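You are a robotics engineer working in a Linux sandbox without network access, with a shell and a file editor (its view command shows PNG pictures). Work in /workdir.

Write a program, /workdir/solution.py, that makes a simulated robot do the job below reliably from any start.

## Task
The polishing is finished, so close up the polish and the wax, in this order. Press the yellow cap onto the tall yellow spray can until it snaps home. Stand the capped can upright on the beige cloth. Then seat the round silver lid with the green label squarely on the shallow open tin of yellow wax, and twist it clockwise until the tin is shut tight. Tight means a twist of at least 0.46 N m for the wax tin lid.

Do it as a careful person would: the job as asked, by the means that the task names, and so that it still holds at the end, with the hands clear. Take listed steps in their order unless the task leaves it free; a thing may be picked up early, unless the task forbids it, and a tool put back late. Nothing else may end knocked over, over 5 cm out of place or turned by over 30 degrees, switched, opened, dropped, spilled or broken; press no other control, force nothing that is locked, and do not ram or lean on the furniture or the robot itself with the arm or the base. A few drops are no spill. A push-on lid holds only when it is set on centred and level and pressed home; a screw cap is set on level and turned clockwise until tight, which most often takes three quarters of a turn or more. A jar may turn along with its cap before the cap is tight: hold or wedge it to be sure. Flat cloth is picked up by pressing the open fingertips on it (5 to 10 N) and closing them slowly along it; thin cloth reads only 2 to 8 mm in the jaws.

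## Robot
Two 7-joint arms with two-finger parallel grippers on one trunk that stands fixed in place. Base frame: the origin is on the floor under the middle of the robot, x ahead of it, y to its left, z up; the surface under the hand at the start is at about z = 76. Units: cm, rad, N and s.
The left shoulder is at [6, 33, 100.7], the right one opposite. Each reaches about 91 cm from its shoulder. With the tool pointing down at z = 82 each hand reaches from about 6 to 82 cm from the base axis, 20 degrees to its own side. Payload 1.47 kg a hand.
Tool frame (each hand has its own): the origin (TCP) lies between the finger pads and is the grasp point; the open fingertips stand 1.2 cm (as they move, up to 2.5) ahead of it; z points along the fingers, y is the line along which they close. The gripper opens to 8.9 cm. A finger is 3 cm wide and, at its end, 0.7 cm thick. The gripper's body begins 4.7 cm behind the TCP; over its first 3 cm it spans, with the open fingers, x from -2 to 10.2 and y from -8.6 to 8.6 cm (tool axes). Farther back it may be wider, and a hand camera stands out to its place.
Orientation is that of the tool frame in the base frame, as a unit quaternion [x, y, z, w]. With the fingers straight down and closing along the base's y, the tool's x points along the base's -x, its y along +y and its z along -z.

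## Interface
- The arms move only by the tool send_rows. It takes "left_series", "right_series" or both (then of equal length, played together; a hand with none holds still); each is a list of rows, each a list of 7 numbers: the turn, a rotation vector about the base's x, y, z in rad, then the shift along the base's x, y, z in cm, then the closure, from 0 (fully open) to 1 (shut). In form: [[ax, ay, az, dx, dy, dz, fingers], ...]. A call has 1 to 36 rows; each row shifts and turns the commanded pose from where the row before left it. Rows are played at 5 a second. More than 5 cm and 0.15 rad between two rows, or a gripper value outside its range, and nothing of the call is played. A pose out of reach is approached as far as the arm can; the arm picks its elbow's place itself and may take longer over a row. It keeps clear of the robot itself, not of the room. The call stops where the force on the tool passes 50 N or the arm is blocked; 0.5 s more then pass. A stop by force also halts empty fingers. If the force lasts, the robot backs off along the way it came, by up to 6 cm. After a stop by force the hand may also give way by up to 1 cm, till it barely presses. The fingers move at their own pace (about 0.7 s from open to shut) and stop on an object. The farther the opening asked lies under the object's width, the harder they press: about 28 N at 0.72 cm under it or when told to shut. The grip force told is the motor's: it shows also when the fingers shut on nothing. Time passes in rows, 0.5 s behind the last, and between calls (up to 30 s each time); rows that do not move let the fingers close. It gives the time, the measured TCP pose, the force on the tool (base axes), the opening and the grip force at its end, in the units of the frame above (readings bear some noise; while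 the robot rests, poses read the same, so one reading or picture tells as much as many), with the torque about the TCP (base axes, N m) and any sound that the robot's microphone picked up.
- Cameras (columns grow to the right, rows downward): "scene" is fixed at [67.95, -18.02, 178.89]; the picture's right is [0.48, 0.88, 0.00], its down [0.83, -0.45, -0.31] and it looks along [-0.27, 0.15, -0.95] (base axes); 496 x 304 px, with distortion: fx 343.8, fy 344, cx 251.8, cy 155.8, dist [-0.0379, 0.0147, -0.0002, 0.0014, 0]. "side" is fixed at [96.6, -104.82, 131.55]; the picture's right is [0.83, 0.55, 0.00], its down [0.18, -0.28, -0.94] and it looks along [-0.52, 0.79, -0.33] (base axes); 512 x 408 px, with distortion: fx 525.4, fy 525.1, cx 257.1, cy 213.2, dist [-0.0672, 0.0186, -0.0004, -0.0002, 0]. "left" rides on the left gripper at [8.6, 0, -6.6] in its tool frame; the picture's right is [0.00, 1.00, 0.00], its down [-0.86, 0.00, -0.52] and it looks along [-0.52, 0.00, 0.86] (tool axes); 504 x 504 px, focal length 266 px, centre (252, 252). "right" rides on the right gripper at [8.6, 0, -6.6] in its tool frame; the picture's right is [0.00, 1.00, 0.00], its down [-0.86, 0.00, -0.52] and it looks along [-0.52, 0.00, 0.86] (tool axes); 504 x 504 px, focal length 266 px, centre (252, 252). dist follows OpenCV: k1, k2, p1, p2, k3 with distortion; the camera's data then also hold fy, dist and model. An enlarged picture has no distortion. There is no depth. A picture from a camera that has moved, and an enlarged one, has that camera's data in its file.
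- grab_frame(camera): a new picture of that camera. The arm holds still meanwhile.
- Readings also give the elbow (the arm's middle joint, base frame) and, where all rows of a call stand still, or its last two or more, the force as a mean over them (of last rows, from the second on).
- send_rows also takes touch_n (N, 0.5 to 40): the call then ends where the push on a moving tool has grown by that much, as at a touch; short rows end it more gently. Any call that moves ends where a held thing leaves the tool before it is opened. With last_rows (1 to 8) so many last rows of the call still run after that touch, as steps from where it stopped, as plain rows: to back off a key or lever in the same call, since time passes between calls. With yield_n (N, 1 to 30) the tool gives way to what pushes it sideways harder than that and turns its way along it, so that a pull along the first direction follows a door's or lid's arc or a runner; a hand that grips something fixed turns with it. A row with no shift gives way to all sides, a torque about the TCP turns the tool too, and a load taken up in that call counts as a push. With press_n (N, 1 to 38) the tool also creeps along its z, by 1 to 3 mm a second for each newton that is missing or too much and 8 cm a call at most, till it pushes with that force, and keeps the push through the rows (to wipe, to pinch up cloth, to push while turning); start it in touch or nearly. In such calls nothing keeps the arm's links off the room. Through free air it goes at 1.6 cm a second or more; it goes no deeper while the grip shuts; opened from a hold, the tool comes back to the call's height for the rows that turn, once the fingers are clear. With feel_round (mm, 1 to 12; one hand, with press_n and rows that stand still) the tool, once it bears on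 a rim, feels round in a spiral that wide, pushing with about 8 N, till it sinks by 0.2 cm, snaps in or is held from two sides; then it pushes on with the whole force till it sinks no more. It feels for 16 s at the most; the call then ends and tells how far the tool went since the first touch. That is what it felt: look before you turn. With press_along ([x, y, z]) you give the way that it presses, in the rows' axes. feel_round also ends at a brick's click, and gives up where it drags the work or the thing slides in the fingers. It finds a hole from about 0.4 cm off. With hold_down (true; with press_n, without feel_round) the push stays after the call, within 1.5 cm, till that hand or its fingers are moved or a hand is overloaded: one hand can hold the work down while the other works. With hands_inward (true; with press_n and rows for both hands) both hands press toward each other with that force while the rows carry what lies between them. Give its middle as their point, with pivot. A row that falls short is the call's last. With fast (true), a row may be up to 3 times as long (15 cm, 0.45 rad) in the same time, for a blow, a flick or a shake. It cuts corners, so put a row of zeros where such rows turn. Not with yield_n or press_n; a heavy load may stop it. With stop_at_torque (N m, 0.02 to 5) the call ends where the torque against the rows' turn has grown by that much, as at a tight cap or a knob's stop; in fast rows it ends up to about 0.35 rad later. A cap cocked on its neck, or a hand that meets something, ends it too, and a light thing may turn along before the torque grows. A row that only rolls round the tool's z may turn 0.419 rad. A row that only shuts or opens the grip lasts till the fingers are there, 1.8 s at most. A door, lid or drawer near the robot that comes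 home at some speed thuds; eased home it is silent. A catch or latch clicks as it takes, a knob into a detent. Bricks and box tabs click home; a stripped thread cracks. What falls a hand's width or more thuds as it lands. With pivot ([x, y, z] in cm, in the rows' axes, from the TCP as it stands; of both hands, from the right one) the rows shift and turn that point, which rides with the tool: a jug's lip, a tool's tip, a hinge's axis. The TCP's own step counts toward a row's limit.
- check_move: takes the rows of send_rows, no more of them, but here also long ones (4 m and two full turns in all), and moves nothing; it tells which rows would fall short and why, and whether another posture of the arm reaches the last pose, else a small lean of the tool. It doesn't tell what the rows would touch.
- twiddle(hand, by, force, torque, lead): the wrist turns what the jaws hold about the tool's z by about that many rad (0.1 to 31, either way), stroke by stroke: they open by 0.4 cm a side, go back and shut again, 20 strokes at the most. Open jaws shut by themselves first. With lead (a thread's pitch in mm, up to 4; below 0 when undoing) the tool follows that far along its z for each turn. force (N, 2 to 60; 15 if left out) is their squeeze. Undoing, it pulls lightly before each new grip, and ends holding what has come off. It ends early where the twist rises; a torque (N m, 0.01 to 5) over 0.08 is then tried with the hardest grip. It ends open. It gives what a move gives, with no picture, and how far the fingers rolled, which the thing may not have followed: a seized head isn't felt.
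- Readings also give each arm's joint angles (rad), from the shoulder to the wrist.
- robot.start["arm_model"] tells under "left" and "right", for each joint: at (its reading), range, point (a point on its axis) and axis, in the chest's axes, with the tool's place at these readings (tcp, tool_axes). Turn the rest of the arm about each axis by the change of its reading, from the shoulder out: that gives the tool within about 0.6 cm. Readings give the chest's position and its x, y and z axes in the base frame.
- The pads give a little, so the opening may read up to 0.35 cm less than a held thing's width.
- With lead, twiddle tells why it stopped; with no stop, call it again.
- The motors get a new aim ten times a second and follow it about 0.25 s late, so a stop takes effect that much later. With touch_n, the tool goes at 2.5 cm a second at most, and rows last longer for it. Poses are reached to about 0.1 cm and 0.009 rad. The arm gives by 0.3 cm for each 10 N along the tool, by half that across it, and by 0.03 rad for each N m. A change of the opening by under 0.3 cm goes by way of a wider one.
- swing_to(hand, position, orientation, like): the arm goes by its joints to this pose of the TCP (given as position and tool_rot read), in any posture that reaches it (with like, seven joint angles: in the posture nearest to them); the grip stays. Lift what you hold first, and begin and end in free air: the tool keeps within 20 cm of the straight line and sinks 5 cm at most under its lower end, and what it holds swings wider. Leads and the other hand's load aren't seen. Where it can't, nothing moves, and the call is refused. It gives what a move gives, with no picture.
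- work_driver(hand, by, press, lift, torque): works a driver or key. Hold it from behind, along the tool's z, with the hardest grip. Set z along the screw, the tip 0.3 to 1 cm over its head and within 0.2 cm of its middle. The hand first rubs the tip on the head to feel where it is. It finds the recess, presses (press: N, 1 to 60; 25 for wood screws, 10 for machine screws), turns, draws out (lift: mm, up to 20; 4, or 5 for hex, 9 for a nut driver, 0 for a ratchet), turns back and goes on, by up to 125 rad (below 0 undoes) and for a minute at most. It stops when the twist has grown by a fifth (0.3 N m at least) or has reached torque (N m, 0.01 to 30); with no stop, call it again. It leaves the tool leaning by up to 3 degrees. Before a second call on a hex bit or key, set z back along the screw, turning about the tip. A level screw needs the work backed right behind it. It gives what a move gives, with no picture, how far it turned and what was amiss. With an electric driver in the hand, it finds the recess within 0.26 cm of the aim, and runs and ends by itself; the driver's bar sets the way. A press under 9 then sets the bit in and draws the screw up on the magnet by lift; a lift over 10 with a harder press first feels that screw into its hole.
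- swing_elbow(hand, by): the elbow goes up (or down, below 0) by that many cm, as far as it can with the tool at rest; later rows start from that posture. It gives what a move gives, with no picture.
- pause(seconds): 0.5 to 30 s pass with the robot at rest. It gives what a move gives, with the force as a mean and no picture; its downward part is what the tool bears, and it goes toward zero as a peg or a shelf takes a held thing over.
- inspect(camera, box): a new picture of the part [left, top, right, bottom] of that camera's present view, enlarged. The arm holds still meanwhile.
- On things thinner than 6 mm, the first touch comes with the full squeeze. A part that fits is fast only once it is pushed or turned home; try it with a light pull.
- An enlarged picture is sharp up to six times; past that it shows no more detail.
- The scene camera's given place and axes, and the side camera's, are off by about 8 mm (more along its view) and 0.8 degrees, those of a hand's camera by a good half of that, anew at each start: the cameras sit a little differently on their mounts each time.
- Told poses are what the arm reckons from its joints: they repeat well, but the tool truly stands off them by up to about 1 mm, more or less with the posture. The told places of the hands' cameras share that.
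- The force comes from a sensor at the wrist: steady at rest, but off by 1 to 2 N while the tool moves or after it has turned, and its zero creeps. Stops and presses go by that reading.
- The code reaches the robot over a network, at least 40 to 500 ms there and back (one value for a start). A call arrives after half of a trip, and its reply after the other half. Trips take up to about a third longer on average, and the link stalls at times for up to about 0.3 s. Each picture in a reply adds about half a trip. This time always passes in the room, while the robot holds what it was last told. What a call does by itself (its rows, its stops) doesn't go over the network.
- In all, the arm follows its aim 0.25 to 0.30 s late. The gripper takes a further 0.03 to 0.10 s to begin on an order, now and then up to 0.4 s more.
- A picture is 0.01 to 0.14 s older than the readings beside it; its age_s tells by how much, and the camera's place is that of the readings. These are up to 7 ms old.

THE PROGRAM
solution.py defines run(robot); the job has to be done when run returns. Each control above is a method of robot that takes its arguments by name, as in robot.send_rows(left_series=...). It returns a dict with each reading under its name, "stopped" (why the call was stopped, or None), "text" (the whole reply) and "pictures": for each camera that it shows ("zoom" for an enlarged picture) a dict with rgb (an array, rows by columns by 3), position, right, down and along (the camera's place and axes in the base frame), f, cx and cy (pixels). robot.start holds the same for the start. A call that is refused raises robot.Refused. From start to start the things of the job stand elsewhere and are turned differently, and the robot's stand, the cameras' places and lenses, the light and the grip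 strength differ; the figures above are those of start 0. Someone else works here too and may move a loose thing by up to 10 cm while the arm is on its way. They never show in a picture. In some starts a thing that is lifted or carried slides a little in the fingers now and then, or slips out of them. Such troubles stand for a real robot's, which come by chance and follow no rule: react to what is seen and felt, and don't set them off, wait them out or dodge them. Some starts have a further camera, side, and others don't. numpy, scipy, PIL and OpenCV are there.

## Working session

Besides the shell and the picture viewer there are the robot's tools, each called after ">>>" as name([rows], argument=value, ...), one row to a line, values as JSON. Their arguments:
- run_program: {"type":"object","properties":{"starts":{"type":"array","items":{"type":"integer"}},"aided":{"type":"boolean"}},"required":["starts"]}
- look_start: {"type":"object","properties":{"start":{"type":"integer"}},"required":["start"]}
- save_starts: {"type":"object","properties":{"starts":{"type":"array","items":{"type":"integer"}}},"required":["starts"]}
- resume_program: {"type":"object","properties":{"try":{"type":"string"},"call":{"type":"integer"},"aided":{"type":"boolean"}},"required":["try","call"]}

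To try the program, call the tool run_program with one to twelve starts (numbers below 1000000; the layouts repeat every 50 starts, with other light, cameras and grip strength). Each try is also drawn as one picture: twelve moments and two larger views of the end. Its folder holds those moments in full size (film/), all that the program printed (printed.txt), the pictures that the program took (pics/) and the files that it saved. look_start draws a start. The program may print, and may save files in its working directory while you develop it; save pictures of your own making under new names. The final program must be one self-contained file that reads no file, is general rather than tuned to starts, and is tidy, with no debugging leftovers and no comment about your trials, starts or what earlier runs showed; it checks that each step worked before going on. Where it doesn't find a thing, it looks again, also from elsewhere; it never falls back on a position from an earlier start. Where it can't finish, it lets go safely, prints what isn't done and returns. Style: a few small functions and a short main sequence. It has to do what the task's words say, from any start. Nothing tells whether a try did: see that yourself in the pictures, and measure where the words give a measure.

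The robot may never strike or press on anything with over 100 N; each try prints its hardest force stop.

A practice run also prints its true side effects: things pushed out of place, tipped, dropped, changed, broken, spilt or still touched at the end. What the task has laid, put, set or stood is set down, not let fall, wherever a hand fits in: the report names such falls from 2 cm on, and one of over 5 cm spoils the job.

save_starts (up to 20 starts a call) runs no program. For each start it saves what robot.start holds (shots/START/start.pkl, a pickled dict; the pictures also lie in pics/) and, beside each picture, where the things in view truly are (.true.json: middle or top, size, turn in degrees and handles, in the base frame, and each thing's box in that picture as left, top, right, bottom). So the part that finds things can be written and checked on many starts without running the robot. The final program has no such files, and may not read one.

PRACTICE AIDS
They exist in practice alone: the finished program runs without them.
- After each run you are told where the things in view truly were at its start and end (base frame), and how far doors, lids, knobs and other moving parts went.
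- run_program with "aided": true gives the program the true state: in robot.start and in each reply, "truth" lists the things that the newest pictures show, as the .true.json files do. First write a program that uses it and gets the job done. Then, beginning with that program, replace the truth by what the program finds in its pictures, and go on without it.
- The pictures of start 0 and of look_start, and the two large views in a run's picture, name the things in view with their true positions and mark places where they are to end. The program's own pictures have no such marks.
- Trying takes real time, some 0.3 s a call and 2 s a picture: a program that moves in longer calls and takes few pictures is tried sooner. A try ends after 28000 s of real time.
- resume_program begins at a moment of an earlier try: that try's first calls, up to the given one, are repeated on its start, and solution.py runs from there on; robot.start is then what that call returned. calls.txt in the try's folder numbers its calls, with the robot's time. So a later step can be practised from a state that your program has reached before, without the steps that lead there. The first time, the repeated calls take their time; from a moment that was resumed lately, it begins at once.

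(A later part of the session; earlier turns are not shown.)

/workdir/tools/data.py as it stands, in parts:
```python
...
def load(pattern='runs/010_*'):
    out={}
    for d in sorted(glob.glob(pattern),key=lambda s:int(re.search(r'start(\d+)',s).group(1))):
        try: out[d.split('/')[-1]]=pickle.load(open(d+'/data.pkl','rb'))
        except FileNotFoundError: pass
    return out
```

```bash
cd /workdir && wc -l src/* && cat src/d_job.py src/e_steps.py
```

```text
  139 src/a_things.py
  184 src/b_vision.py
  247 src/c_hand.py
  335 src/d_job.py
  266 src/e_steps.py
   67 src/z_dev.py
 1238 total
# ---------------------------------------------------------------- finding, picking and placing

SURVEY = ((38, -25), (38, -8), (38, 10), (38, 26), (38, 44))
FURTHER_SURVEY = ((54, 40), (28, 32), (54, 18), (28, -2), (56, -8), (56, -32))
CELLS = np.moveaxis(np.mgrid[23.0:78, -50:62], 0, -1)
CLUTTER_Z = BENCH + 5       # how high unknown things on the bench are taken to be
FLAT_Z = BENCH + 1.6        # likewise for flat things, which may have been shifted onto bare bench
HAND_ROOM = 12.0            # how far the tall can has to be from the cap for the hand to get at it
SAG = 2.5                   # further room over other things, in case a held thing slides down
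SQUARE = np.pi / 2          # a yaw square to the bench, and so clear of the corners of the lid's stand
LEAN = 0.34                 # how far the hand can lean to its camera's side near the bench
PITCHES = (-LEAN, np.pi / 2 - LEAN)
YAWS = np.arange(2, 51) * np.pi / 30


class Bench:
    """The two hands and what they know of the things on the bench."""

    def __init__(self, robot):
        self.robot, self.sounds = robot, []
        self.known = np.zeros(CELLS.shape[:2], bool)   # bare bench, or under a thing of the job
        self.hands = self.right, self.left = [Hand(robot, name, self.sounds) for name in ("right", "left")]
        self.open_can, self.capped_can, self.cap, self.tin, self.lid, self.cloth = make_things()
        self.stand = Thing("lid's stand", 4.3, 0.0)
        self.easy_yaw = SQUARE

    @property
    def capped(self):
        return self.sounds[-1:] == ["snap"]

    def obstacles(self, *but):
        polish = [self.open_can, self.cap] if self.capped_can.centre is None else [self.capped_can]
        return [thing for thing in (*polish, self.tin, self.lid, self.stand)
                if thing.centre is not None and thing not in but]

    def twin(self, thing):
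        """Of the open can and its cap the other one, if its place is known."""
        other = {self.cap: self.open_can, self.open_can: self.cap}.get(thing)
        return other if other and other.centre is not None else None

    def use(self, hand):
        """Get the other hand out of this one's way."""
        other = self.left if hand is self.right else self.right
        if apart(other.aim, other.home) > 1:
            other.travel(other.home)
        return hand

    def hand_for(self, point, lying=False):
        """The right hand as far as it reaches, but the nearer one for a thing that lies."""
        in_reach = apart(point, self.right.shoulder) < 64 or point[1] < 10
        return self.use(self.right if point[1] < 0 or (in_reach and not lying) else self.left)

    def tour(self, places):
        """Pictures from high over these places, taken as they are asked for."""
        for place in places:
            hand = self.hand_for(place)
            hand.travel(hand.within_reach(pose_at(place, 111, 0.2 * hand.side)))
            yield hand.look()

    def examine(self, thing, guess):
        """Look at a likely place from all sides; tells whether the thing is there, and notes how it rests."""
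        hand = self.hand_for(guess.centre, guess.lying)
        views = hand.look_round(guess)
        if not hand.calibrated:
            score, guess = rate(views, guess, thing.motions, calibrate=True, first=2.0)
            hand.calibrated = score > SEEN
            hand.mount *= hand.calibrated
        axes = (UP, -UP, *thing.fallen) if thing is self.cap else [guess.axis]
        score, guess = best(rate(views, guess.turned(axis), thing.motions) for axis in axes)
        loose_score, loose = rate(views, guess, TUMBLE)
        if loose_score > (1.4 if loose.axis @ guess.axis > np.cos(0.05) else 1.1) * score:
            score, guess = loose_score, loose
        if score > SEEN:
            thing.centre, thing.axis = guess.centre, guess.axis
        return score > SEEN

    def search(self, thing, places=()):
        """Look for the thing near where it was last seen, then from over these places."""
        last = [] if thing.centre is None else [thing.centre[:2] - (7, 0)]
        for view in self.tour([*last, *places]):
            if self.twin(thing):
                view.hide_thing(self.twin(thing), 0.3)
            for axes in ([UP], thing.fallen):
                score, guess = best(sightings(view, thing, axes))
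                if score > 0.7 * SEEN and self.examine(thing, guess):
                    return True
        return False

    def find(self, thing):
        if not self.search(thing, SURVEY + FURTHER_SURVEY):
            if thing is self.capped_can:
                self.sounds.clear()   # the cap may have come off unheard
            raise Lost(f"the {thing.name} is nowhere to be seen")
        if thing is self.lid and thing.upright and thing.centre[2] > CLUTTER_Z:
            self.stand.height = thing.top - thing.height - BENCH
            self.stand.centre = np.r_[thing.centre[:2], BENCH + self.stand.height / 2]

    def spot(self, view, thing):
        """Bring the thing's place up to date from one picture; tells whether it is seen."""
        score, guess = rate([view], thing, thing.motions, 0.5 if thing.rings else 1.0, first=0.6)
        if score < 1.5 * SEEN or not thing.rings:
            nearby = [(0.9 * rating, other) for rating, other in sightings(view, thing, [thing.axis])
                      if apart(other.centre, thing.centre) < 14]
            score, guess = best([(score, guess), *nearby])
        if score > SEEN:
            trust = 1 if apart(guess.centre, thing.centre) > 0.35 else 0.35
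            thing.centre, thing.axis = thing.centre + trust * (guess.centre - thing.centre), guess.axis
        return score > SEEN

    def handiness(self, hand, pose, thing):
        """Rates a pose for handling the thing: clear of the others, and with the wrist at ease."""
        others = [other for other in self.obstacles(thing) if apart(other.centre, pose) > 2]
        points = rotation(pose).apply(hand_points(OPEN)) + pose[:3]
        in_clutter = np.mean(~self.known[cell_of(points)] & (points[:, 2] < CLUTTER_Z + GAP))
        strain = 0.05 * abs(pose[3] - self.easy_yaw * hand.side) + 0.2 * abs(pose[4])
        strain += apart(pose, hand.within_reach(pose))
        return min(clearance([pose], OPEN, others), 1.5) - strain - 3 * abs(pose[4]) * in_clutter

    def grip_pose(self, hand, thing):
        """A grip that closes level, and from which the thing can be turned upright."""
        point = thing.centre + thing.axis * thing.grip * (thing.axis[2] > 0.7)
        heading = np.arctan2(thing.axis[1], thing.axis[0])
        yaws = hand.side * YAWS if abs(thing.axis[2]) > 0.993 else hand.wrap(heading + np.array([0, np.pi]))
        pitches = [0] if thing.upright else LEAN * np.arange(-1, 2.1, 0.5)
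        heights = point[2] + np.array([0, 2] if thing is self.cap and thing.upright else [0])
        poses = [pose_at(point, max(z, BENCH + 1.55 + 1.5 * abs(pitch)), yaw, pitch)
                 for z, yaw, pitch in product(heights, yaws, pitches)]

        def merit(pose):
            pitch = righting_pitch(rotation(pose).inv().apply(thing.axis))
            awkward = 0.3 * abs(pitch) + abs(pitch - np.clip(pitch, *PITCHES)) + 0.4 * (pose[2] in heights[1:])
            return self.handiness(hand, pose, thing) - awkward

        return max(poses, key=merit)

    def reach_round(self, hand, thing, grip):
        """Bring the open fingers to a grip; from the side if the thing nearly fills them, so as not to land on it."""
        way = [grip]
        if 2 * thing.radius > OPEN - 1:
            aside = 3.5 * np.array([np.cos(grip[3]), np.sin(grip[3]), 0, 0, 0, 0])
            way.insert(0, max((grip - aside, grip + aside), key=lambda pose: self.handiness(hand, pose, thing)))
        hand.move(np.r_[way[0][:2], thing.top + 2.2, grip[3:]])
        for pose in way:
            if hand.move(pose, 0.3, touch_n=4) and np.abs(hand.pose - pose).max() > 0.3:
                self.easy_yaw = 3 * SQUARE - self.easy_yaw   # the next try is at right angles to this one
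                raise Setback(f"the fingers met something on the way round the {thing.name}")

    def pick(self, hand, thing):
        self.use(hand).jaws(0)
        for _ in range(4):
            grip, before = self.grip_pose(hand, thing), thing.centre
            hand.travel(np.r_[grip[:2], thing.top + 3, grip[3:]])
            if not self.spot(hand.look(), thing):
                break
            if apart(before, thing.centre) < 0.6:
                grip[:2] += (thing.centre - before)[:2]
                self.reach_round(hand, thing, grip)
                return hand.grip(thing)
        raise Setback(f"the {thing.name} is not where it was")

    def chart(self, views):
        """Note where the bench is bare, or will be once the things of the job are taken away."""
        for view, thing in product(views, self.obstacles()):
            view.hide_thing(thing, 1.5)
        points = np.dstack([CELLS, np.full(CELLS.shape[:2], BENCH)])
        bare = np.array([view.sample("bare", view.project(points))[..., 0] for view in views])
        looks = np.isfinite(bare).sum(0)
        self.known = np.nansum(bare, axis=0) > 0.7 * looks
        for thing in self.obstacles():
            self.known |= apart(CELLS, thing.centre) < thing.radius + np.where(looks, 3, 10)

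    def carrying_path(self, hand, goal):
        """Poses that take the held thing to a goal round other things, or just over them."""
        thing, offset, others = hand.held, hand.grasp[0], self.obstacles(hand.held)
        on_cloth = self.cloth.centre is not None and apart(CELLS, self.cloth.centre) < 15
        spare = room_in(self.known | on_cloth) - thing.radius
        ground = np.where(spare < 0.5, CLUTTER_Z, FLAT_Z)
        for other in others:
            under = apart(CELLS, other.centre) < other.radius + thing.radius + GAP
            ground[under] = np.maximum(ground[under], other.top + SAG)
        cost, end = ground - FLAT_Z + 10 * (spare < 0.5) + (spare < 2.5), goal[:3] + rotation(goal).apply(offset)
        if ground[cell_of(end)] > FLAT_Z:   # what stands at the goal may have been shifted
            near = apart(CELLS, end) < 16
            cost[near], ground[near] = 0, np.maximum(ground[near], ground[cell_of(end)])
        way = cheapest_way(gaussian_filter(cost, 0.8), thing.centre, end)
        count = int(max(len(way) / 1.3, np.abs(goal - hand.aim)[3:].sum() / 0.1)) + 2
        way = resample(way, np.arange(len(way)), np.linspace(0, len(way) - 1, count))
        poses = np.array([pose_at(place, ground[cell_of(place)] + GAP + thing.height / 2, *angles, offset)
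                          for place, angles in zip(way, np.linspace(hand.aim[3:5], goal[3:5], count))])
        poses[:, 2] += [lift_to_clear(pose, hand.width, others) for pose in poses]
        poses[-1, 2] = max(poses[-1, 2], goal[2])
        index = np.arange(count)
        poses[:, 2] = (poses[:, 2] - 2.0 * np.abs(index - index[:, None])).max(1)
        return poses

    def carry(self, hand, place, yaw, foot_z=BENCH):
        """Bring the held thing upright over a place, checking the grasp on the way; gives the view from there."""
        guard = dict(touch_n=0.65 * CAN_WEIGHT) if hand.held.heavy else {}
        for _ in range(30):
            path = self.carrying_path(hand, placing_pose(hand, place, foot_z, yaw))
            if abs(path[0, 2] - hand.aim[2]) > 0.5:
                hand.to_height(path[0, 2], 1.0)
                hand.check_load()
            leg = np.array_split(path, len(path) // 22 + 1)[0]
            stopped = hand.send(leg, **guard)
            hand.check_load()
            view = hand.look()
            if len(leg) == len(path) and not stopped:
                return view
        raise Setback(f"no way was found for the {hand.held.name}")

    def carry_over(self, hand, target, choose_yaw, foot_z):
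        """Carry the held thing over a target, following the target if it has been moved; gives the yaw."""
        for _ in range(4):
            before, yaw = target.centre, choose_yaw()
            views = (self.carry(hand, before, hand.wrap(yaw + turn * hand.side), foot_z + turn)
                     for turn in (0, 1.6, 3.2))
            if not any(self.spot(view, target) for view in views):
                break
            if apart(before, target.centre) < 1.2:
                if abs(hand.aim[3] - yaw) > 0.1:
                    self.carry(hand, target.centre, yaw, foot_z)
                return yaw
        raise Setback(f"the {target.name} is not where it was")

    def touch_down(self, hand, place, foot_z, touch_n):
        """Lower the held thing till it bears on something, which is expected at foot_z."""
        goal = placing_pose(hand, place, foot_z, hand.aim[3])
        hand.move(np.r_[goal[:2], max(hand.aim[2], goal[2] + 1), goal[3:]], 0.5, 0.05)
        if not hand.lower(goal[2] - 1.8, touch_n):
            raise Setback(f"nothing was felt under the {hand.held.name}")
        if hand.pose[2] > goal[2] + (4 if hand.holds_across else 1.5):
            hand.look()   # it may only have slid down in the fingers
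            raise Setback(f"the {hand.held.name} met something too high up")

    def free_spot(self, hand):
        """A near patch of bare bench for the held thing that the right hand reaches too."""
        thing = hand.held
        gaps = [apart(CELLS, other.centre) - other.radius - 1 for other in self.obstacles(thing)]
        if self.twin(thing):
            gaps.append(apart(CELLS, self.twin(thing).centre) + thing.radius - HAND_ROOM)
        spare = np.min([room_in(self.known), *gaps], axis=0) - thing.radius
        good = (spare > 2) & (np.maximum(apart(CELLS, hand.shoulder), apart(CELLS, self.right.shoulder)) < 62.5)
        if not good.any():
            raise Setback(f"there is no free place for the {thing.name}")
        cost = apart(CELLS, thing.centre) - 4 * np.minimum(spare, 4 if thing.upright else 7)
        return CELLS[good][cost[good].argmin()]

    def release_pose(self, hand, spot):
        """A handy pose to let go in; a thing laid on its side is turned to suit the next grip as well."""
        def merit(pose):
            tilt = righting_pitch(hand.grasp[1]) - pose[4]
            next_grip = np.r_[pose[:3], hand.wrap(pose[3] + np.pi * (tilt < 0)), -LEAN, 0] if abs(tilt) > 0.8 else pose
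            return self.handiness(hand, pose, hand.held) + self.handiness(hand, next_grip, hand.held)

        return max((placing_pose(hand, spot, BENCH, yaw) for yaw in hand.side * YAWS), key=merit)

    def put_down(self, hand):
        """Stand the held thing on a free patch of the bench."""
        can, cap = self.capped_can, self.cap
        if hand.held is can and not self.capped:   # only the cap is in the hand, and the can is under it
            self.open_can.centre = np.r_[can.centre[:2], BENCH + self.open_can.height / 2]
            cap.centre, cap.axis, can.centre = can.centre + can.axis * (can.height - cap.height) / 2, can.axis, None
            hand.hold(cap)
        spot = self.free_spot(hand)
        pose = self.release_pose(hand, spot)
        if pose[4] > 2 * LEAN:   # by way of a swing, or the wrist may hang under the hand
            hand.travel(hand.high_over(pose))
        self.carry(hand, spot, pose[3])
        self.known[cell_of(spot)] = False   # stays so if something is met there
        self.touch_down(hand, spot, BENCH, 5)
        self.known[cell_of(spot)] = True
        hand.jaws(0)
        hand.rise()

    def make_ready(self, thing, shift=False):
        """Find the thing, and see that it stands upright and free within reach of the right hand."""
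        for _ in range(4):
            self.find(thing)
            if thing is self.cap and apart(thing.centre, self.open_can.centre) < HAND_ROOM:
                self.make_ready(self.open_can, shift=True)
            if thing is self.open_can and room_in(self.known)[cell_of(thing.centre)] < thing.radius:
                shift = True   # only on the bare bench does it stand straight enough to be capped
            hand = self.hand_for(thing.centre, thing.lying)
            if hand is self.right and thing.upright and not shift:
                return
            self.pick(hand, thing)
            self.put_down(hand)
            shift = False
        raise Setback(f"the {thing.name} could not be stood up")


def cell_of(points):
    index = np.rint(np.asarray(points)[..., :2] - CELLS[0, 0]).astype(int)
    return tuple(np.clip(index, 0, np.array(CELLS.shape[:2]) - 1).T)


def room_in(free):
    """For each cell, how far it is from the nearest one that is not free."""
    return distance_transform_edt(np.pad(free, 1))[1:-1, 1:-1]


def cheapest_way(cost, start, goal):
    """A smooth line of places from start to goal, short and over cells that cost little."""
    steps = np.array([[1.4, 1, 1.4], [1, 99, 1], [1.4, 1, 1.4]])
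    cost = cost + 0.03 * (apart(CELLS, start) + apart(CELLS, goal) - apart(start, goal))
    total = np.full(cost.shape, 1e6)
    total[cell_of(goal)] = 0
    for _ in range(sum(cost.shape)):
        total = np.minimum(total, grey_erosion(total, structure=-steps) + cost)
    cells, padded = [cell_of(start)], np.pad(total, 1, constant_values=1e7)
    while total[cells[-1]] > 0:
        i, j = cells[-1]
        di, dj = np.unravel_index((padded[i:i + 3, j:j + 3] + steps).argmin(), (3, 3))
        cells.append((i + di - 1, j + dj - 1))
    way = gaussian_filter1d([CELLS[cell] for cell in cells], 1.5, axis=0, mode="nearest")
    return np.vstack([start[:2], way[1:-1], goal[:2]])


def righting_pitch(axis):
    """The pitch that stands a thing upright whose axis, in the tool frame, is this."""
    return (np.arctan2(axis[0], -axis[2]) + 2.4) % (2 * np.pi) - 2.4


def placing_pose(hand, place, foot_z, yaw):
    """The pose that has the held thing upright over a place, or on its side if the hand may not lean that far."""
    thing, (offset, axis) = hand.held, hand.grasp
    pitch = righting_pitch(axis)
    excess = pitch - np.clip(pitch, *PITCHES)
    topples = abs(excess) > 0.7 * np.arctan2(thing.radius, thing.height / 2)
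    pitch = np.clip(pitch - topples * np.sign(excess) * np.pi / 2, *PITCHES)
    placed = replace(thing, axis=rotation(pose_at(place, 0, yaw, pitch)).apply(axis))
    return pose_at(place, foot_z + placed.half_height, yaw, pitch, offset)


# ---------------------------------------------------------------- the steps

CAP_SEAT = BENCH + 16.4   # height of the cap's rim when it is home
LID_SEAT = BENCH + 1.75   # height of the lid's rim where its thread begins
FINGERTIP = (1.4, 0, 2.5)  # the edge of the shut fingers that is lowest when they lean
TIGHT = 0.64              # N m; the 0.46 asked for, with the drag of pressing and the wrists' error
PRESSES = (10, 18, 25, 31, 36)   # N a hand, built up in stages so as not to overshoot
STROKE = 0.7              # rad


def survey(bench):
    """Note roughly where the things are and where the bench is bare; the tin serves to calibrate the camera."""
    views = list(bench.tour(SURVEY[::-1]))
    for thing in (bench.tin, bench.lid, bench.cap, bench.open_can):
        score, guess = best(pair for view in views for pair in sightings(view, thing))
        if score > SEEN:
            thing.centre, thing.axis = guess.centre, guess.axis
    bench.find(bench.tin)
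    bench.find(bench.lid)
    bench.chart(views)


def set_cap_on(bench):
    hand, can, cap, capped = bench.right, bench.open_can, bench.cap, bench.capped_can
    bench.make_ready(can)
    bench.make_ready(cap)
    bench.pick(hand, cap)
    try:
        bench.carry_over(hand, can, lambda: -SQUARE, can.top + GAP + SAG)
        bench.touch_down(hand, can.centre, CAP_SEAT, 4)
    finally:   # a cap that slips may land on the can too
        capped.centre, capped.axis = np.r_[can.centre[:2], BENCH + capped.height / 2], UP
    hand.jaws(0)
    hand.travel(pose_at(can.centre, CLEAR_Z, -SQUARE))
    if not bench.spot(hand.look(), capped):
        raise Setback("the cap is not on the can")


def press_cap_home(bench):
    hand, can = bench.right, bench.capped_can
    hand.travel(pose_at(can.centre, can.top + 2, -SQUARE, -0.05, FINGERTIP))
    hand.jaws(1)
    if hand.to_height(can.top + 1.5, 0.12, touch_n=3) and hand.pose[2] < can.top + 3:   # a cocked cap stands higher
        hand.send([hand.aim] * 18, press_n=27)
    hand.to_height(CLEAR_Z, 0.2)


def cap_on_can(views, cap, can):
    """The best rated guess at how the cap sits on the can, straight or cocked."""
    neck = np.r_[can.centre[:2], CAP_SEAT - 1.4]
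    return best(rate(views, replace(cap, axis=axis, centre=neck + 4.4 * axis), TUMBLE)
                for axis in (UP, *arc(np.sin(0.4), np.cos(0.4))))


def pull_at_cap(bench):
    """Try a cap that made no sound; if the can does not come along, the cap is taken off for a fresh start."""
    hand, can, cap = bench.use(bench.right), bench.capped_can, bench.cap
    score, guess = cap_on_can(hand.look_round(can), cap, can)
    if score < SEEN:
        return
    cap.centre, cap.axis = guess.centre, guess.axis
    bench.pick(hand, cap)
    hand.to_height(hand.aim[2] + 1.2, 0.3)
    if hand.bears_weight():
        bench.sounds.append("snap")
        hand.lower(hand.aim[2] - 2, 5)
        hand.jaws(0)
    else:
        bench.put_down(hand)


def cap_the_can(bench):
    can = bench.capped_can
    bench.cloth.centre = None    # the can is stood on the cloth after this, wherever it is now
    if can.centre is not None:   # the cap may be on it already
        if bench.search(can) and can.upright:
            press_cap_home(bench)
        if not bench.capped:
            pull_at_cap(bench)
    if not bench.capped:
        can.centre = None
        set_cap_on(bench)
        press_cap_home(bench)
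    if not bench.capped:
        raise Setback("the cap did not snap home")


def find_cloth(bench):
    cloth, found = bench.cloth, []
    last = [] if cloth.centre is None else [cloth.centre]
    for view in bench.tour([*last, *FURTHER_SURVEY[::-1], *SURVEY]):
        view.hide_thing(bench.capped_can, 0.5)
        found += [pair for pair in sightings(view, cloth) if apart(pair[1].centre, bench.right.shoulder) < 75]
        score, guess = best(found)
        if score > 0.8:
            break
    if score < 2 * SEEN:
        raise Lost("the cloth is nowhere to be seen")
    cloth.centre = guess.centre


def is_on_cloth(bench):
    can, cloth = bench.capped_can, bench.cloth
    return bench.capped and can.upright and cloth.centre is not None and apart(can.centre, cloth.centre) < 3


def stand_can_on_cloth(bench):
    hand, can, cloth = bench.right, bench.capped_can, bench.cloth
    if not bench.capped:
        cap_the_can(bench)
    bench.make_ready(can)
    if not is_on_cloth(bench):
        find_cloth(bench)
        bench.pick(hand, can)
        bench.carry_over(hand, cloth, lambda: -SQUARE, FLAT_Z + GAP)
        bench.touch_down(hand, cloth.centre, BENCH + 0.3, 8)
        hand.jaws(0)
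        bench.find(can)
    if not is_on_cloth(bench):
        raise Setback("the can does not stand capped on the cloth")


def is_seated(lid):
    return lid.axis[2] > np.cos(0.052) and -0.55 < lid.centre[2] - lid.height / 2 - LID_SEAT < 0.12


def room_to_turn(bench, yaw):
    """The yaws, clockwise from this one, through which the open hand can turn over the tin."""
    def is_clear(turned):
        pose = pose_at(bench.tin.centre, LID_SEAT + 0.6, turned)
        return clearance([pose], OPEN, bench.obstacles(bench.lid, bench.tin)) > 0

    return list(takewhile(is_clear, yaw - np.arange(0, 2.35, 0.1)))


def seat_the_lid(bench):
    """Set the lid on the tin and run it down its thread as far as the fingers have room."""
    hand, lid, tin = bench.right, bench.lid, bench.tin
    bench.make_ready(lid)
    if not is_seated(lid) and apart(lid.centre, tin.centre) < lid.radius:   # it lies askew on the tin
        bench.pick(hand, lid)
        bench.put_down(hand)
        bench.make_ready(lid)
    if not is_seated(lid):
        bench.find(tin)
        bench.pick(hand, lid)
        yaw = bench.carry_over(hand, tin, lambda: max(-YAWS[:32], key=lambda yaw: len(room_to_turn(bench, yaw))),
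                               tin.top + 7)
        bench.touch_down(hand, tin.centre, LID_SEAT, 3)
        hand.send([hand.aim] * 6, press_n=7)
        rim = lid.centre[2] - lid.height / 2
        hand.send([hand.aim, *(placing_pose(hand, lid.centre, rim, turned) for turned in room_to_turn(bench, yaw))],
                  press_n=7)
        hand.jaws(0)
        bench.find(lid)
    if not is_seated(lid):
        raise Setback("the lid does not sit squarely on the tin")
    tin.centre = np.r_[lid.centre[:2], tin.centre[2]]


def fingertip_pose(hand, centre, angle, z, radius=3.7):
    """The shut fingers, leaning outward, with their tip on the lid's top on this hand's side."""
    place = centre[:2] + hand.side * radius * np.array([-np.sin(angle), np.cos(angle)])
    return pose_at(place, z, hand.side * 1.5 * np.pi + angle, -LEAN, FINGERTIP)


def move_fingertips(bench, path, press=0):
    """Move both hands through (angle, z, radius) round the lid; gives the twist that they feel about it."""
    centre = bench.lid.centre
    right, left = poses = [[fingertip_pose(hand, centre, *point) for point in path] for hand in bench.hands]
    options = dict(press_n=press, press_along=[0, 0, -1]) if press else {}
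    reply = bench.robot.send_rows(**bench.right.series(right), **bench.left.series(left), **options)
    for hand, way in zip(bench.hands, poses):
        hand.arrived(reply, way[-1])
    if reply["stopped"] or "out of reach" in reply["text"]:
        raise Setback("the hands were held up at the lid")
    return sum(np.cross(hand.pose[:3] - centre, hand.force)[2] / 100 + hand.torque[2] for hand in bench.hands)


def twist_once(bench, start):
    """Press on the lid, which pins the tin to the bench, and turn it clockwise; gives the most twist felt."""
    z = bench.lid.top
    move_fingertips(bench, np.linspace((start, z + 5.5), (start, z + 0.5), 6))
    zero = move_fingertips(bench, [(start, z + 0.5)] * 3)
    twist, angle = zero, start
    with suppress(Setback):   # a stop only ends this stroke
        move_fingertips(bench, [(start, z + 0.5)] * 10, PRESSES[0])
        z = bench.right.pose[2] + rotation(bench.right.pose).apply(FINGERTIP)[2]
        for press in PRESSES[1:]:
            move_fingertips(bench, [(start, z)] * 4, press)
        while twist - zero < TIGHT + 0.08 and start - angle < STROKE - 0.05:
            angle -= 0.1
            twist = max(twist, move_fingertips(bench, [(angle + 0.05, z)] + [(angle, z)] * 3, PRESSES[-1]))
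    zero = max(zero, move_fingertips(bench, [*np.linspace((angle, z), (angle, z + 3.2), 8), *[(angle, z + 3.2)] * 3]))
    move_fingertips(bench, np.linspace((angle, z + 3, 3.7), (start, z + 6.5, 6), 8))
    return twist - zero


def tighten_the_lid(bench):
    lid = bench.lid

    def room(start):
        poses = [fingertip_pose(hand, lid.centre, start - turn, lid.top)
                 for hand in bench.hands for turn in np.linspace(0, STROKE, 5)]
        return min(clearance(poses, 0, bench.obstacles(lid, bench.tin)), 1.0) - 0.2 * abs(start - STROKE / 2)

    seat_the_lid(bench)
    start = max(np.linspace(-0.05, 0.75, 9), key=room)
    for hand in bench.hands:
        hand.jaws(1)
        hand.travel(fingertip_pose(hand, lid.centre, start, CLEAR_Z - 3, 9))
    move_fingertips(bench, np.linspace((start, CLEAR_Z - 3, 6), (start, lid.top + 6.5, 6), 8))
    for _ in range(10):
        before = lid.centre
        if not bench.spot(bench.right.look(), lid) or apart(before, lid.centre) > 1.5:
            raise Setback("the tin is not where it was")
        lid.centre[2] = before[2]
        if twist_once(bench, start) > TIGHT:
            move_fingertips(bench, np.linspace((start, lid.top + 7, 6), (start, CLEAR_Z - 3, 7), 8))
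            return
    raise Setback("the lid does not get tight")


def let_go(bench):
    """Put down what is held, and take the hands up and clear."""
    for hand in bench.hands * 4:
        with suppress(Setback, bench.robot.Refused):
            if hand.held:
                bench.put_down(hand)
    for hand in bench.hands:
        with suppress(Setback, bench.robot.Refused):
            if hand.held:
                hand.lower(BENCH, 5)
        with suppress(Setback, bench.robot.Refused):
            if hand.width > 0.5:
                hand.jaws(0)
            hand.rise()
    for hand in bench.hands:
        with suppress(Setback, bench.robot.Refused):
            hand.travel(hand.home)
            hand.jaws(0)


def attempt(step, bench):
    """Do a step, beginning it anew after each setback; tells whether it got done."""
    patience = 12
    while patience > 0:
        try:
            step(bench)
            return True
        except (Setback, bench.robot.Refused) as setback:
            print(f"Setback: {setback}")
            patience -= 4 if isinstance(setback, Lost) else 1
            let_go(bench)
    return False


def run(robot):
    bench = Bench(robot)
    steps = [survey, cap_the_can, stand_can_on_cloth, tighten_the_lid,
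             stand_can_on_cloth]   # the last only looks, unless the can has been moved meanwhile
    while steps and attempt(steps[0], bench):
        steps.pop(0)
    let_go(bench)
    undone = dict.fromkeys(step.__name__.replace("_", " ") for step in steps)
    print("Not done: " + ", ".join(undone) if undone else "Done.")
```

```bash
cd /workdir && cat src/a_things.py src/b_vision.py
```

```text
"""Cap the polish, stand it on the cloth, then screw the lid tight on the wax tin.

Lengths are in cm. A tool pose is [x, y, z, yaw, pitch, roll]; with no turn the
fingers point down and the hand's camera is on the side of the robot.
"""
import re
from contextlib import suppress
from dataclasses import dataclass, field, replace
from itertools import product, takewhile

import cv2
import numpy as np
from scipy.ndimage import distance_transform_edt, gaussian_filter, gaussian_filter1d, grey_erosion
from scipy.optimize import least_squares
from scipy.spatial.transform import Rotation

BENCH = 76.0
UP = np.array([0.0, 0.0, 1.0])
DOWN = Rotation.from_quat([0, 1, 0, 0])
SLIDE, SHIFT, TUMBLE = np.eye(6)[[0, 1, 5]], np.eye(6)[:3], np.eye(6)   # ways a thing may move


class Setback(Exception):
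    """A step did not work and has to be begun again."""


class Lost(Setback):
    """A thing was not seen from anywhere."""


def rotation(pose):
    return Rotation.from_euler("ZYX", pose[3:]) * DOWN


def pose_at(point, z, yaw, pitch=0.0, tool_point=(0, 0, 0)):
    """The pose that puts a point of the tool at height z over a point of the bench."""
    pose = np.array([point[0], point[1], z, yaw, pitch, 0.0])
    pose[:3] -= rotation(pose).apply(tool_point)
    return pose


def apart(a, b):
    """Distance as seen from above."""
    return np.linalg.norm(np.asarray(a)[..., :2] - np.asarray(b)[..., :2], axis=-1)


def resample(points, marks, new_marks):
    return np.column_stack([np.interp(new_marks, marks, column) for column in points.T])


def arc(radius, height, half_angle=np.pi, count=12):
    """Points on a circle round z, to both sides of x."""
    angles = half_angle * ((2 * np.arange(count) + 1) / count - 1)
    return np.c_[radius * np.cos(angles), radius * np.sin(angles), np.full(count, height)]


def arcs(*specs):
    return np.vstack([arc(*spec) for spec in specs])


# ---------------------------------------------------------------- the things

@dataclass(eq=False)
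class Thing:
    """A round thing: its shape and colours about its centre, and where it was last seen."""
    name: str
    radius: float
    height: float
    rings: tuple = ()      # (radius, height) of the circles that make up its outline
    patches: tuple = ()    # (colour, points, whether they show it); x faces the camera
    standing: tuple = ()   # further patches that hold only while it stands
    seam: tuple = ()       # a circle whose near half shows as an edge
    edges: str = "light"   # the picture layer in which its outline is clearest
    grip: float = 0.0      # height of the TCP over its centre when gripped standing
    heavy: bool = False    # whether the wrist feels its weight
    perches: tuple = (0,)  # heights over the bench at which to look for it
    fallen: tuple = tuple(arc(1, 0, count=24))   # its axes after a fall
    centre: np.ndarray = None
    axis: np.ndarray = field(default_factory=UP.copy)

    @property
    def upright(self):
        return self.axis[2] > np.cos(0.15)

    @property
    def lying(self):
        return abs(self.axis[2]) < 0.7

    @property
    def looks(self):
        """The patches that it shows as it rests now."""
        past_its_top = ("yellow", arc(1, self.height / 2 + 2.5), False)
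        return self.patches + ((past_its_top,) if self.lying else self.standing)

    @property
    def motions(self):
        return SHIFT if len(self.perches) > 1 else SLIDE

    @property
    def half_height(self):
        return abs(self.axis[2]) * self.height / 2 + np.hypot(*self.axis[:2]) * self.radius

    @property
    def top(self):
        return self.centre[2] + self.half_height

    def turned(self, axis):
        """A copy that rests on the same surface with its axis another way."""
        other = replace(self, axis=axis)
        other.centre = self.centre + (other.half_height - self.half_height) * UP
        return other


def make_things():
    label = ("label", arcs((2.85, 3, 0.9), (2.85, -1.5, 0.9), (2.85, -6, 0.9)), True)
    foot = ("yellow", arcs((4.5, -10, 1.7)), False)
    can = Thing("spray can", 2.85, 19.5, ((2.75, -9.2), (2.8, 6.6), (1.7, 8.25)),
                (label, ("yellow", arcs((2.85, 5.9, 0.9)), True), ("yellow", arcs((2, 7.8), (1, 8.5)), False)),
                (foot,), seam=(2.83, 6.5), grip=5.75, heavy=True)
    capped = Thing("capped can", 2.85, 21.6, ((2.72, -9.9), (2.81, 5.6), (2.77, 10.25), (2.62, 10.5)),
                   (label, ("yellow", arcs((2.8, 6, 1), (2.8, 9, 1), (1.7, 10.8)), True)),
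                   (foot, ("yellow", arcs((-4, 10.8, 1.5)), False)), seam=(2.82, 5.55), grip=6.6, heavy=True)
    cap = Thing("yellow cap", 2.85, 5.2, ((2.81, -2.66), (2.77, 2.08), (2.62, 2.3)),
                (("yellow", arcs((2.3, -2.2), (2.3, 2.2), (1, 0)), True),
                 ("yellow", arcs((5.2, 0)), False)), grip=0.2)
    tin = Thing("wax tin", 4.0, 2.2, ((3.852, 1.1),),
                (("wax", arcs((1.5, 1), (3.2, 1)), True), ("wax", arcs((4.8, 1)), False)),
                edges="yellowness", fallen=())
    lid = Thing("tin lid", 4.3, 1.1, ((4.17, 0.32),),
                (("green", arcs((1.2, 0.5), (1.8, 0.5)), True),
                 ("grey", arcs((3.9, 0.5)), True), ("green", arcs((5, 0.5)), False)),
                grip=0.15, perches=(0, 2, 4.5, 7), fallen=tuple(arc(0.5 ** 0.5, 0.5 ** 0.5, count=8)))
    cloth = Thing("cloth", 8.0, 0.6,
                  patches=(("beige", arcs((2, 0), (5, 0)), True),
                           ("beige", arcs((6.5, 0), (8, 0, np.pi, 24)), True),
                           ("beige", arcs((16, 0)), False)))
    return can, capped, cap, tin, lid, cloth


# ---------------------------------------------------------------- seeing

BENCH_GRID = np.mgrid[20:78:0.5, -50:62:0.5].reshape(2, -1).T
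SEEN = 0.2   # the least score that counts as having seen a thing


class View:
    """A picture from a hand's camera; mount is how far that camera sits off its told place."""

    def __init__(self, picture, mount):
        self.mount = mount
        self.origin = np.array(picture["position"])
        self.axes = np.array([picture["right"], picture["down"], picture["along"]]).T
        self.focal, self.middle = picture["f"], np.array([picture["cx"], picture["cy"]]) - 0.5
        self.layers = colour_layers(picture["rgb"].astype(np.float32))

    @property
    def eye(self):
        return self.origin + self.axes @ self.mount[:3]

    def project(self, points):
        local = (points - self.eye) @ (self.axes @ Rotation.from_rotvec(self.mount[3:]).as_matrix())
        return local[..., :2] / np.maximum(local[..., 2:], 0.5) * self.focal + self.middle

    def sample(self, layer, pixels):
        """Values at these pixels, with a last axis for channels; NaN where nothing is seen."""
        grid = pixels.reshape(len(pixels), -1, 2).astype(np.float32)
        values = cv2.remap(self.layers[layer], grid, None, cv2.INTER_LINEAR, borderValue=[np.nan] * 4)
        return values.reshape(*pixels.shape[:-1], -1)

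    def hide(self, points):
        """Blank what a convex body with these corners covers."""
        hull = cv2.convexHull(self.project(points).astype(np.int32))
        for layer in self.layers.values():
            cv2.fillConvexPoly(layer, hull, [np.nan] * 4)

    def hide_thing(self, thing, margin):
        ends = [(thing.radius + margin, end * thing.height / 2) for end in (-1, 1)]
        self.hide(surface(self, replace(thing, rings=ends)))


def colour_layers(rgb):
    r, g, b = np.moveaxis(cv2.GaussianBlur(rgb, (0, 0), 0.8), 2, 0)
    yellowness = (np.minimum(r, g) - b) / (np.maximum(r, g) + 15)
    hue = (g + 5) / (r + 5)
    soft = np.log(cv2.GaussianBlur(rgb, (0, 0), 4) + 10)
    soft -= np.median(soft[len(soft) // 4:len(soft) // 2], axis=(0, 1))
    like_bench = (np.abs(soft[..., 0] - soft[..., 2]) < 0.11) & (np.abs(soft.mean(2)) < 0.5)
    brightness = (r + g) / np.median(r + g + 1)
    glint = gaussian_filter(brightness, 2) > 1.25 * gaussian_filter(brightness, 10)
    yellow = (yellowness > 0.4) & (hue > 0.68) & (hue < 1.03)
    grey = np.ptp([r, g, b], axis=0) < 0.2 * (g + 15)
    layers = {
        "light": np.log(rgb + 30),
        "yellowness": 3 * yellowness,
        "yellow": yellow,
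        "grey": grey,
        "label": yellow | (brightness > 1.15),
        "wax": (yellowness > 0.1) & (yellowness < 0.55) & (hue > 0.78) & (hue < 1.1) & (brightness > 1.3),
        "green": (g - r > 0.13 * (g + 15)) & (b < 1.02 * g) & (b > 0.55 * g),
        "beige": (yellowness > -0.02) & (yellowness < 0.33) & (hue > 0.8) & (hue < 1.06) & (brightness > 2),
        "bare": like_bench & (gaussian_filter(1.0 * glint, 6) < 0.15),
    }
    return {name: np.ascontiguousarray(layer, np.float32) for name, layer in layers.items()}


def facing(view, centres, axis):
    """Axes (as rows) of a round thing, with x turned toward the camera."""
    y = np.cross(axis, view.eye - centres + 1e-6)
    y /= np.linalg.norm(y, axis=-1, keepdims=True)
    return np.stack([np.cross(y, axis), y, np.broadcast_to(axis, y.shape)], axis=-2)


def colour_match(view, thing, centres):
    """How well, from 0 to 1, the picture shows the thing's colours at each of these centres."""
    axes, score = facing(view, centres, thing.axis), 1.0
    for colour, points, shown in thing.looks:
        values = view.sample(colour, view.project(points @ axes + centres[:, None]))[..., 0]
        seen = np.maximum(np.isfinite(values).sum(1), 0.4 * len(points))
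        share = np.nansum(values, axis=1) / seen
        score = score * (share if shown else 1 - share)
    return score


def surface(view, thing):
    """Points on the thing's rings, in the base frame."""
    points = np.vstack([arc(radius, height, count=72) for radius, height in thing.rings])
    return points @ facing(view, thing.centre, thing.axis) + thing.centre


def outline(view, thing):
    """Points on the thing's visible edges, and the edges' directions in the picture."""
    points = surface(view, thing)
    pixels = view.project(points)
    hull = cv2.convexHull(pixels.astype(np.float32), returnPoints=False).ravel()
    hull = np.r_[hull, hull[0]]
    run = np.r_[0, np.cumsum(np.linalg.norm(np.diff(pixels[hull], axis=0), axis=1))]
    curves = [resample(points[hull], run, np.linspace(0, run[-1], 90, endpoint=False))]
    if thing.seam:
        curves.append(arc(*thing.seam, 1.1, 40) @ facing(view, thing.centre, thing.axis) + thing.centre)
    along = np.vstack([np.gradient(view.project(curve), axis=0) for curve in curves])
    return np.vstack(curves), along / (np.linalg.norm(along, axis=1, keepdims=True) + 1e-9)


def match_edges(view, thing, reach):
    """Pair outline points with edges in the picture up to reach away.

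    Gives the points, their pixels, the edges' normals (cm per pixel) and how many points were in sight.
    """
    points, along = outline(view, thing)
    across = along[:, ::-1] * [1, -1]
    scale = view.focal / np.maximum((points - view.eye) @ view.axes[:, 2:], 0.5)
    steps = np.arange(-30, 31)
    stride = np.maximum(reach * scale, 3) / 20 * across
    lines = view.project(points)[:, None] + steps[:, None] * stride[:, None]
    strips = np.mean([view.sample(thing.edges, lines + (side * scale * along)[:, None])
                      for side in np.linspace(-0.15, 0.15, 7)], axis=0)
    change = 7.5 * gaussian_filter1d(strips, 3, axis=1, order=1, truncate=2.5)
    slope = np.linalg.norm(change, axis=2) * np.where(change[..., 0] < 0, 1, 0.5)
    in_sight = np.isfinite(slope[:, 30])
    slope, each = np.nan_to_num(slope), np.arange(len(points))
    shifts = np.mgrid[-20:21, -20:21].reshape(2, -1).T
    shifted = np.rint(shifts @ across.T).astype(int)
    expected = shifted[np.sqrt(slope)[each, shifted + 30].sum(1).argmax()]
    best = np.where(np.abs(steps - expected[:, None]) <= 9, slope, 0).argmax(1)
    good = in_sight & (slope[each, best] > 0.15) & (np.abs(steps[best] - expected) < 9)
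    return points[good], lines[each, best][good], (across / scale)[good], in_sight.sum()


def fit(views, thing, motions, calibrate=False, first=1.0):
    """Move the thing along these motions (rows of shift and turn) till its outline lies on the edges.

    With calibrate the camera's mount is fitted too. Gives the share of the outline that fits.
    """
    mount = views[0].mount
    for reach in np.geomspace(first, 0.2, 4):
        matches = [match_edges(view, thing, reach) for view in views]

        def misses(x):
            motion = x[:len(motions)] @ motions
            turn = Rotation.from_rotvec(motion[3:]).as_matrix().T
            if calibrate:
                mount[:] = x[len(motions):]
            errors = [((view.project((points - thing.centre) @ turn + thing.centre + motion[:3]) - pixels)
                       * normals).sum(1) for view, (points, pixels, normals, _) in zip(views, matches)]
            return np.concatenate([mount * np.repeat([0.03, 5], 3), motion * np.repeat([0.05, 0.3], 3), *errors])

        start = np.r_[np.zeros(len(motions)), mount if calibrate else []]
        x = least_squares(misses, start, loss="cauchy", f_scale=reach / 5, max_nfev=20).x
        errors = misses(x)[12:]
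        motion = x[:len(motions)] @ motions
        thing.centre = thing.centre + motion[:3]
        thing.axis = Rotation.from_rotvec(motion[3:]).apply(thing.axis)
    in_sight = max(sum(match[3] for match in matches), 30 * len(views))
    pixel = np.linalg.norm(np.vstack([match[2] for match in matches]), axis=1)
    return np.exp(-(errors / np.hypot(0.06 + 0.004 * thing.height, 0.7 * pixel)) ** 2).sum() / in_sight


def rate(views, thing, motions, colour_weight=1.0, **options):
    """Fit a copy of the thing; gives its score by edges and colours, and the copy."""
    guess = replace(thing)
    edges = fit(views, guess, motions, **options) if thing.rings else 1.0
    colours = np.mean([colour_match(view, guess, guess.centre[None]) for view in views])
    return edges * colours ** colour_weight, guess


def best(rated):
    return max(rated, key=lambda pair: pair[0], default=(0.0, None))


def sightings(view, thing, axes=(UP,)):
    """Rated guesses at where the thing rests with its axis along one of these."""
    found = []
    for guess, perch in product([replace(thing, axis=axis) for axis in axes], thing.perches):
        centres = np.c_[BENCH_GRID, np.full(len(BENCH_GRID), BENCH + perch + guess.half_height)]
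        scores = colour_match(view, guess, centres)
        for _ in range(3):
            if scores.max() > 0.1:
                guess.centre = centres[scores.argmax()]
                scores[apart(centres, guess.centre) < thing.radius] = 0
                found.append(rate([view], guess, thing.motions))
    return found
```

```bash
cd /workdir && grep -E "^(#|Setback|Not|Done)" runs/051_start130/printed.txt | grep -E "cloth|Setback|Not|Done" | cut -c1-160; cat tools/sheet.py; ls runs/051_start130 runs/051_start130/film
```

```text
Setback: the spray can slipped out of the fingers
Setback: the spray can slipped out of the fingers
Setback: the spray can slipped out of the fingers
Setback: the spray can slipped out of the fingers
# find_cloth p75 [0.47, 0.13] cloth [ 62.  -20.   76.3] tilt 0.0 ERR [ 0.4  2.  -0.5] true tilt None
# spot p79 False [0.0, 0.0] cloth [ 62.  -20.   76.3] tilt 0.0 ERR [ 0.4  2.  -0.5] true tilt None
# spot p80 False [0.0, 0.0] cloth [ 62.  -20.   76.3] tilt 0.0 ERR [ 0.4  2.  -0.5] true tilt None
# spot p81 False [0.0, 0.0] cloth [ 62.  -20.   76.3] tilt 0.0 ERR [ 0.4  2.  -0.5] true tilt None
Setback: the cloth is not where it was
# find_cloth p98 [0.91, 0.27] cloth [ 61.  -23.5  76.3] tilt 0.0 ERR [-0.6 -1.5 -0.5] true tilt None
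# spot p100 False [0.0, 0.0] cloth [ 61.  -23.5  76.3] tilt 0.0 ERR [-0.6 -1.5 -0.5] true tilt None
# spot p101 False [0.0, 0.0] cloth [ 61.  -23.5  76.3] tilt 0.0 ERR [-0.6 -1.5 -0.5] true tilt None
# spot p102 True [0.87, 0.21] cloth [ 63.  -22.5  76.3] tilt 0.0 ERR [ 1.4 -0.5 -0.5] true tilt None
# spot p104 False [0.0, 0.0] cloth [ 63.  -22.5  76.3] tilt 0.0 ERR [ 1.4 -0.5 -0.5] true tilt None
# spot p105 False [0.0, 0.0] cloth [ 63.  -22.5  76.3] tilt 0.0 ERR [ 1.4 -0.5 -0.5] true tilt None
# spot p106 False [0.0, 0.0] cloth [ 63.  -22.5  76.3] tilt 0.0 ERR [ 1.4 -0.5 -0.5] true tilt None
Setback: the cloth is not where it was
# find_cloth p125 [0.47, 0.11] cloth [ 62.  -20.   76.3] tilt 0.0 ERR [ 0.4  2.  -0.5] true tilt None
# spot p127 False [0.0, 0.0] cloth [ 62.  -20.   76.3] tilt 0.0 ERR [ 0.4  2.  -0.5] true tilt None
# spot p128 False [0.0, 0.0] cloth [ 62.  -20.   76.3] tilt 0.0 ERR [ 0.4  2.  -0.5] true tilt None
# spot p129 True [0.87, 0.35] cloth [ 64.  -23.   76.3] tilt 0.0 ERR [ 2.4 -1.  -0.5] true tilt None
Setback: the capped can slid in the fingers
# find_cloth p146 [0.87, 0.26] cloth [ 60.5 -24.   76.3] tilt 0.0 ERR [-1.1 -2.  -0.5] true tilt None
Setback: the capped can slid in the fingers
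# find_cloth p155 [1.0, 0.31] cloth [ 63.  -23.   76.3] tilt 0.0 ERR [ 1.1 -0.9 -0.3] true tilt None
# spot p157 False [0.0, 0.0] cloth [ 63.  -23.   76.3] tilt 0.0 ERR [ 1.1 -0.9 -0.3] true tilt None
# spot p158 False [0.0, 0.0] cloth [ 63.  -23.   76.3] tilt 0.0 ERR [ 1.1 -0.9 -0.3] true tilt None
# spot p159 False [0.0, 0.0] cloth [ 63.  -23.   76.3] tilt 0.0 ERR [ 1.1 -0.9 -0.3] true tilt None
Setback: the cloth is not where it was
# find_cloth p175 [1.0, 0.42] cloth [ 62.5 -25.   76.3] tilt 0.0 ERR [ 0.6 -2.9 -0.3] true tilt None
Setback: the cap came off the can
import sys, glob, os
from PIL import Image, ImageDraw
run, lo, hi, out = sys.argv[1], int(sys.argv[2]), int(sys.argv[3]), sys.argv[4]
fs = [f for f in sorted(glob.glob(f'runs/{run}/pics/*.png'), key=lambda f: int(os.path.basename(f).split('_')[0])) if lo <= int(os.path.basename(f).split('_')[0]) <= hi and ('zoom' not in f or len(sys.argv) > 5)]
n = 6; s = 250
im = Image.new('RGB', (n * s, ((len(fs) + n - 1) // n) * s))
for i, f in enumerate(fs):
    p = Image.open(f).convert('RGB').resize((s, s)); ImageDraw.Draw(p).text((3, 3), os.path.basename(f), fill=(0, 255, 255))
    im.paste(p, (i % n * s, i // n * s))
im.save(out); print(len(fs))
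runs/051_start130:
calls.txt
data.pkl
film
film.png
pics
printed.txt
solution.py

runs/051_start130/film:
00_0s.png
01_44s.png
02_96s.png
03_138s.png
04_198s.png
05_276s.png
06_434s.png
07_599s.png
08_742s.png
09_871s.png
10_1084s.png
11_1230s.png
```

```bash
cd /workdir && cat src/z_dev.py; cat tools/falsecap.py; cat > /tmp/sh.py <<'E'
import pickle, sys, numpy as np
from PIL import Image, ImageDraw
d=pickle.load(open('runs/051_start130/data.pkl','rb'))
ids=[65,66,79,80,81,98,100,101,102,104,129,155]
s=380;n=4
im=Image.new('RGB',(n*s,3*s))
for k,i in enumerate(ids):
    p=Image.fromarray(np.array(d[i]['pic']['rgb']).astype('uint8')).resize((s,s)); ImageDraw.Draw(p).text((3,3),str(i),fill=(0,255,255))
    im.paste(p,(k%n*s,k//n*s))
im.save('exp/c130.png')
E
python3 /tmp/sh.py
```

```text
# ======================= development harness
import pickle, traceback, functools
np.set_printoptions(suppress=True, precision=2, linewidth=200)
NAMES = {'spray can': 'furniture polish can', 'capped can': 'furniture polish can', 'yellow cap': 'lid', 'wax tin': 'wax tin', 'tin lid': 'wax tin lid', 'cloth': 'polishing cloth'}
TRUTH, DATA, LIMIT = {}, [], [650]
class Spy:
    def __init__(s, robot): s.r, s.start, s.Refused, s.t = robot, robot.start, robot.Refused, 0
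    def __getattr__(s, name):
        def call(**kw):
            s.t += 1; assert s.t < LIMIT[0], 'call limit'
            rep = getattr(s.r, name)(**kw)
            TRUTH.update({o['name']: o for o in rep.get('truth') or []})
            if name in ('send_rows', 'swing_to', 'pause', 'swing_elbow'):
                extra = [l[:170].split('; the commanded')[0] for l in rep['text'].split('\n') if not l.startswith(('left_', 'right_', 'chest', 'time_s', 'left joints', 'right joints', 'stops so far'))]
                for n in ('right', 'left'):
                    if n + '_series' in kw or kw.get('hand') == n:
                        a = (Rotation.from_quat(rep[n + '_tool_rot']) * DOWN.inv()).as_euler('ZYX')
                        print('  ', n[0], rep['time_s'], np.r_[rep[n + '_position'], a], 'f', np.array(rep[n + '_contact_force']), 't', np.array(rep[n + '_wrist_torque']), 'w', rep[n + '_gripper_width'], rep[n + '_grasp_force'],
                              *[f'{k}={v}' for k, v in kw.items() if k.endswith(('_n', 'round'))], 'q', np.array(rep[n + '_joint angles']), *extra)
            return rep
        return call
def describe(t):
    if t is None or t.centre is None: return 'none'
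    o = TRUTH.get(NAMES.get(t.name)); s = f"{t.name} {t.centre} tilt {np.degrees(np.arccos(np.clip(t.axis[2], -1, 1))):.1f}"
    if t.axis[2] < 0.99: s += f' {t.axis}'
    return s + (f" ERR {t.centre - o['centre']} true tilt {o.get('tilt')}" if o else '')
def traced(owner, name, show):
    f = owner[name] if isinstance(owner, dict) else getattr(owner, name)
    @functools.wraps(f)
    def g(*a, **k):
        try: r = f(*a, **k)
        except Setback:
            if name == 'check_grasp': print('#', name, show(None, *a))
            raise
        print('#', name, show(r, *a)); return r
    if isinstance(owner, dict): owner[name] = g
    else: setattr(owner, name, g)
LAST = [0]
_best = best
def best(rated):
    r = _best(rated); LAST[0] = round(float(r[0]), 2); return r
_rate = rate
def rate(*a, **k):
    r = _rate(*a, **k); LAST[1:] = [round(float(r[0]), 2)]; return r
_view_of = Hand.view_of
def view_of(self, reply, camera):
    v = _view_of(self, reply, camera); picture = reply['pictures'][camera]
    if 'heard' in reply['text']: print('# PICTURE', re.findall('heard:.*', reply['text']))
    DATA.append(dict(tag=traceback.extract_stack()[-3].name, hand=self.name, pic=dict(picture, position=v.origin), pose=self.pose.copy(), width=self.width, mount=self.mount, truth=dict(TRUTH), held=self.held and (self.held.name, self.held.centre, self.held.axis)))
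    return v
Hand.view_of = view_of
traced(Bench, 'examine', lambda r, b, t, g, *a: f'p{len(DATA) - 1} {r} {LAST} {describe(t if r else g)}')
traced(Bench, 'spot', lambda r, b, v, t: f'p{len(DATA) - 1} {r} {LAST} {describe(t)}')
traced(Bench, 'free_spot', lambda r, *a: r)
traced(Hand, 'check_grasp', lambda r, h, v: f'p{len(DATA) - 1} {LAST[0]} {h.grasp.ravel()[[0, 2, 3]]} {describe(h.held)}')
traced(globals(), 'move_fingertips', lambda r, *a: f"{r:.2f} " + (f"tin {TRUTH['wax tin']['yaw']} lid {TRUTH['wax tin lid']['yaw']}" if TRUTH else ''))
traced(globals(), 'twist_once', lambda r, *a: f'{r:.2f}')
traced(globals(), 'find_cloth', lambda r, b: f'p{len(DATA) - 1} {LAST} {describe(b.cloth)}')
traced(globals(), 'survey', lambda r, b: f'{describe(b.cap)}; {describe(b.open_can)} mount {b.right.mount}')
_run = run
def run(robot):
    try: (globals().get('experiment') or _run)(Spy(robot))
    except Exception: print('# CRASH', traceback.format_exc())
    pickle.dump(DATA, open('data.pkl', 'wb'))
    print(' ' * 3000)
import sys, glob, pickle; sys.path.insert(0, '.')
from solution import *
from multiprocessing import Pool
def one(f):
    D = pickle.load(open(f, 'rb')); can, capped, cap, tin, lid, cloth = make_things(); out = []
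    for i, d in enumerate(D[:-4]):
        T = D[i + 4]['truth']
        if d['tag'] != 'tour' or D[i + 1]['tag'] != 'examine' or 'furniture polish can' not in T: continue
        c = np.array(T['furniture polish can']['centre'])
        if apart(D[i + 3]['pose'], c) > 7: continue
        on = apart(T['lid']['centre'], c) < 2 if 'lid' in T else False
        wrong = can if on else capped
        v = View(d['pic'], D[i + 4]['mount']); s = best(sightings(v, wrong))[0]; s2 = best(sightings(v, wrong, wrong.fallen))[0]
        vs = [View(e['pic'], e['mount']) for e in D[i + 1:i + 5]]
        g = replace(wrong, centre=np.r_[c[:2], BENCH + wrong.height / 2])
        out.append(f"{'open?' if on else 'capped?'} {s:.2f} {s2:.2f} {rate(vs, g, SLIDE)[0]:.2f}")
    return f[5:17] + ' ' + '; '.join(out)
with Pool(6) as p: print(*p.map(one, sorted(glob.glob('runs/047_*/data.pkl'))), sep='\n')
```

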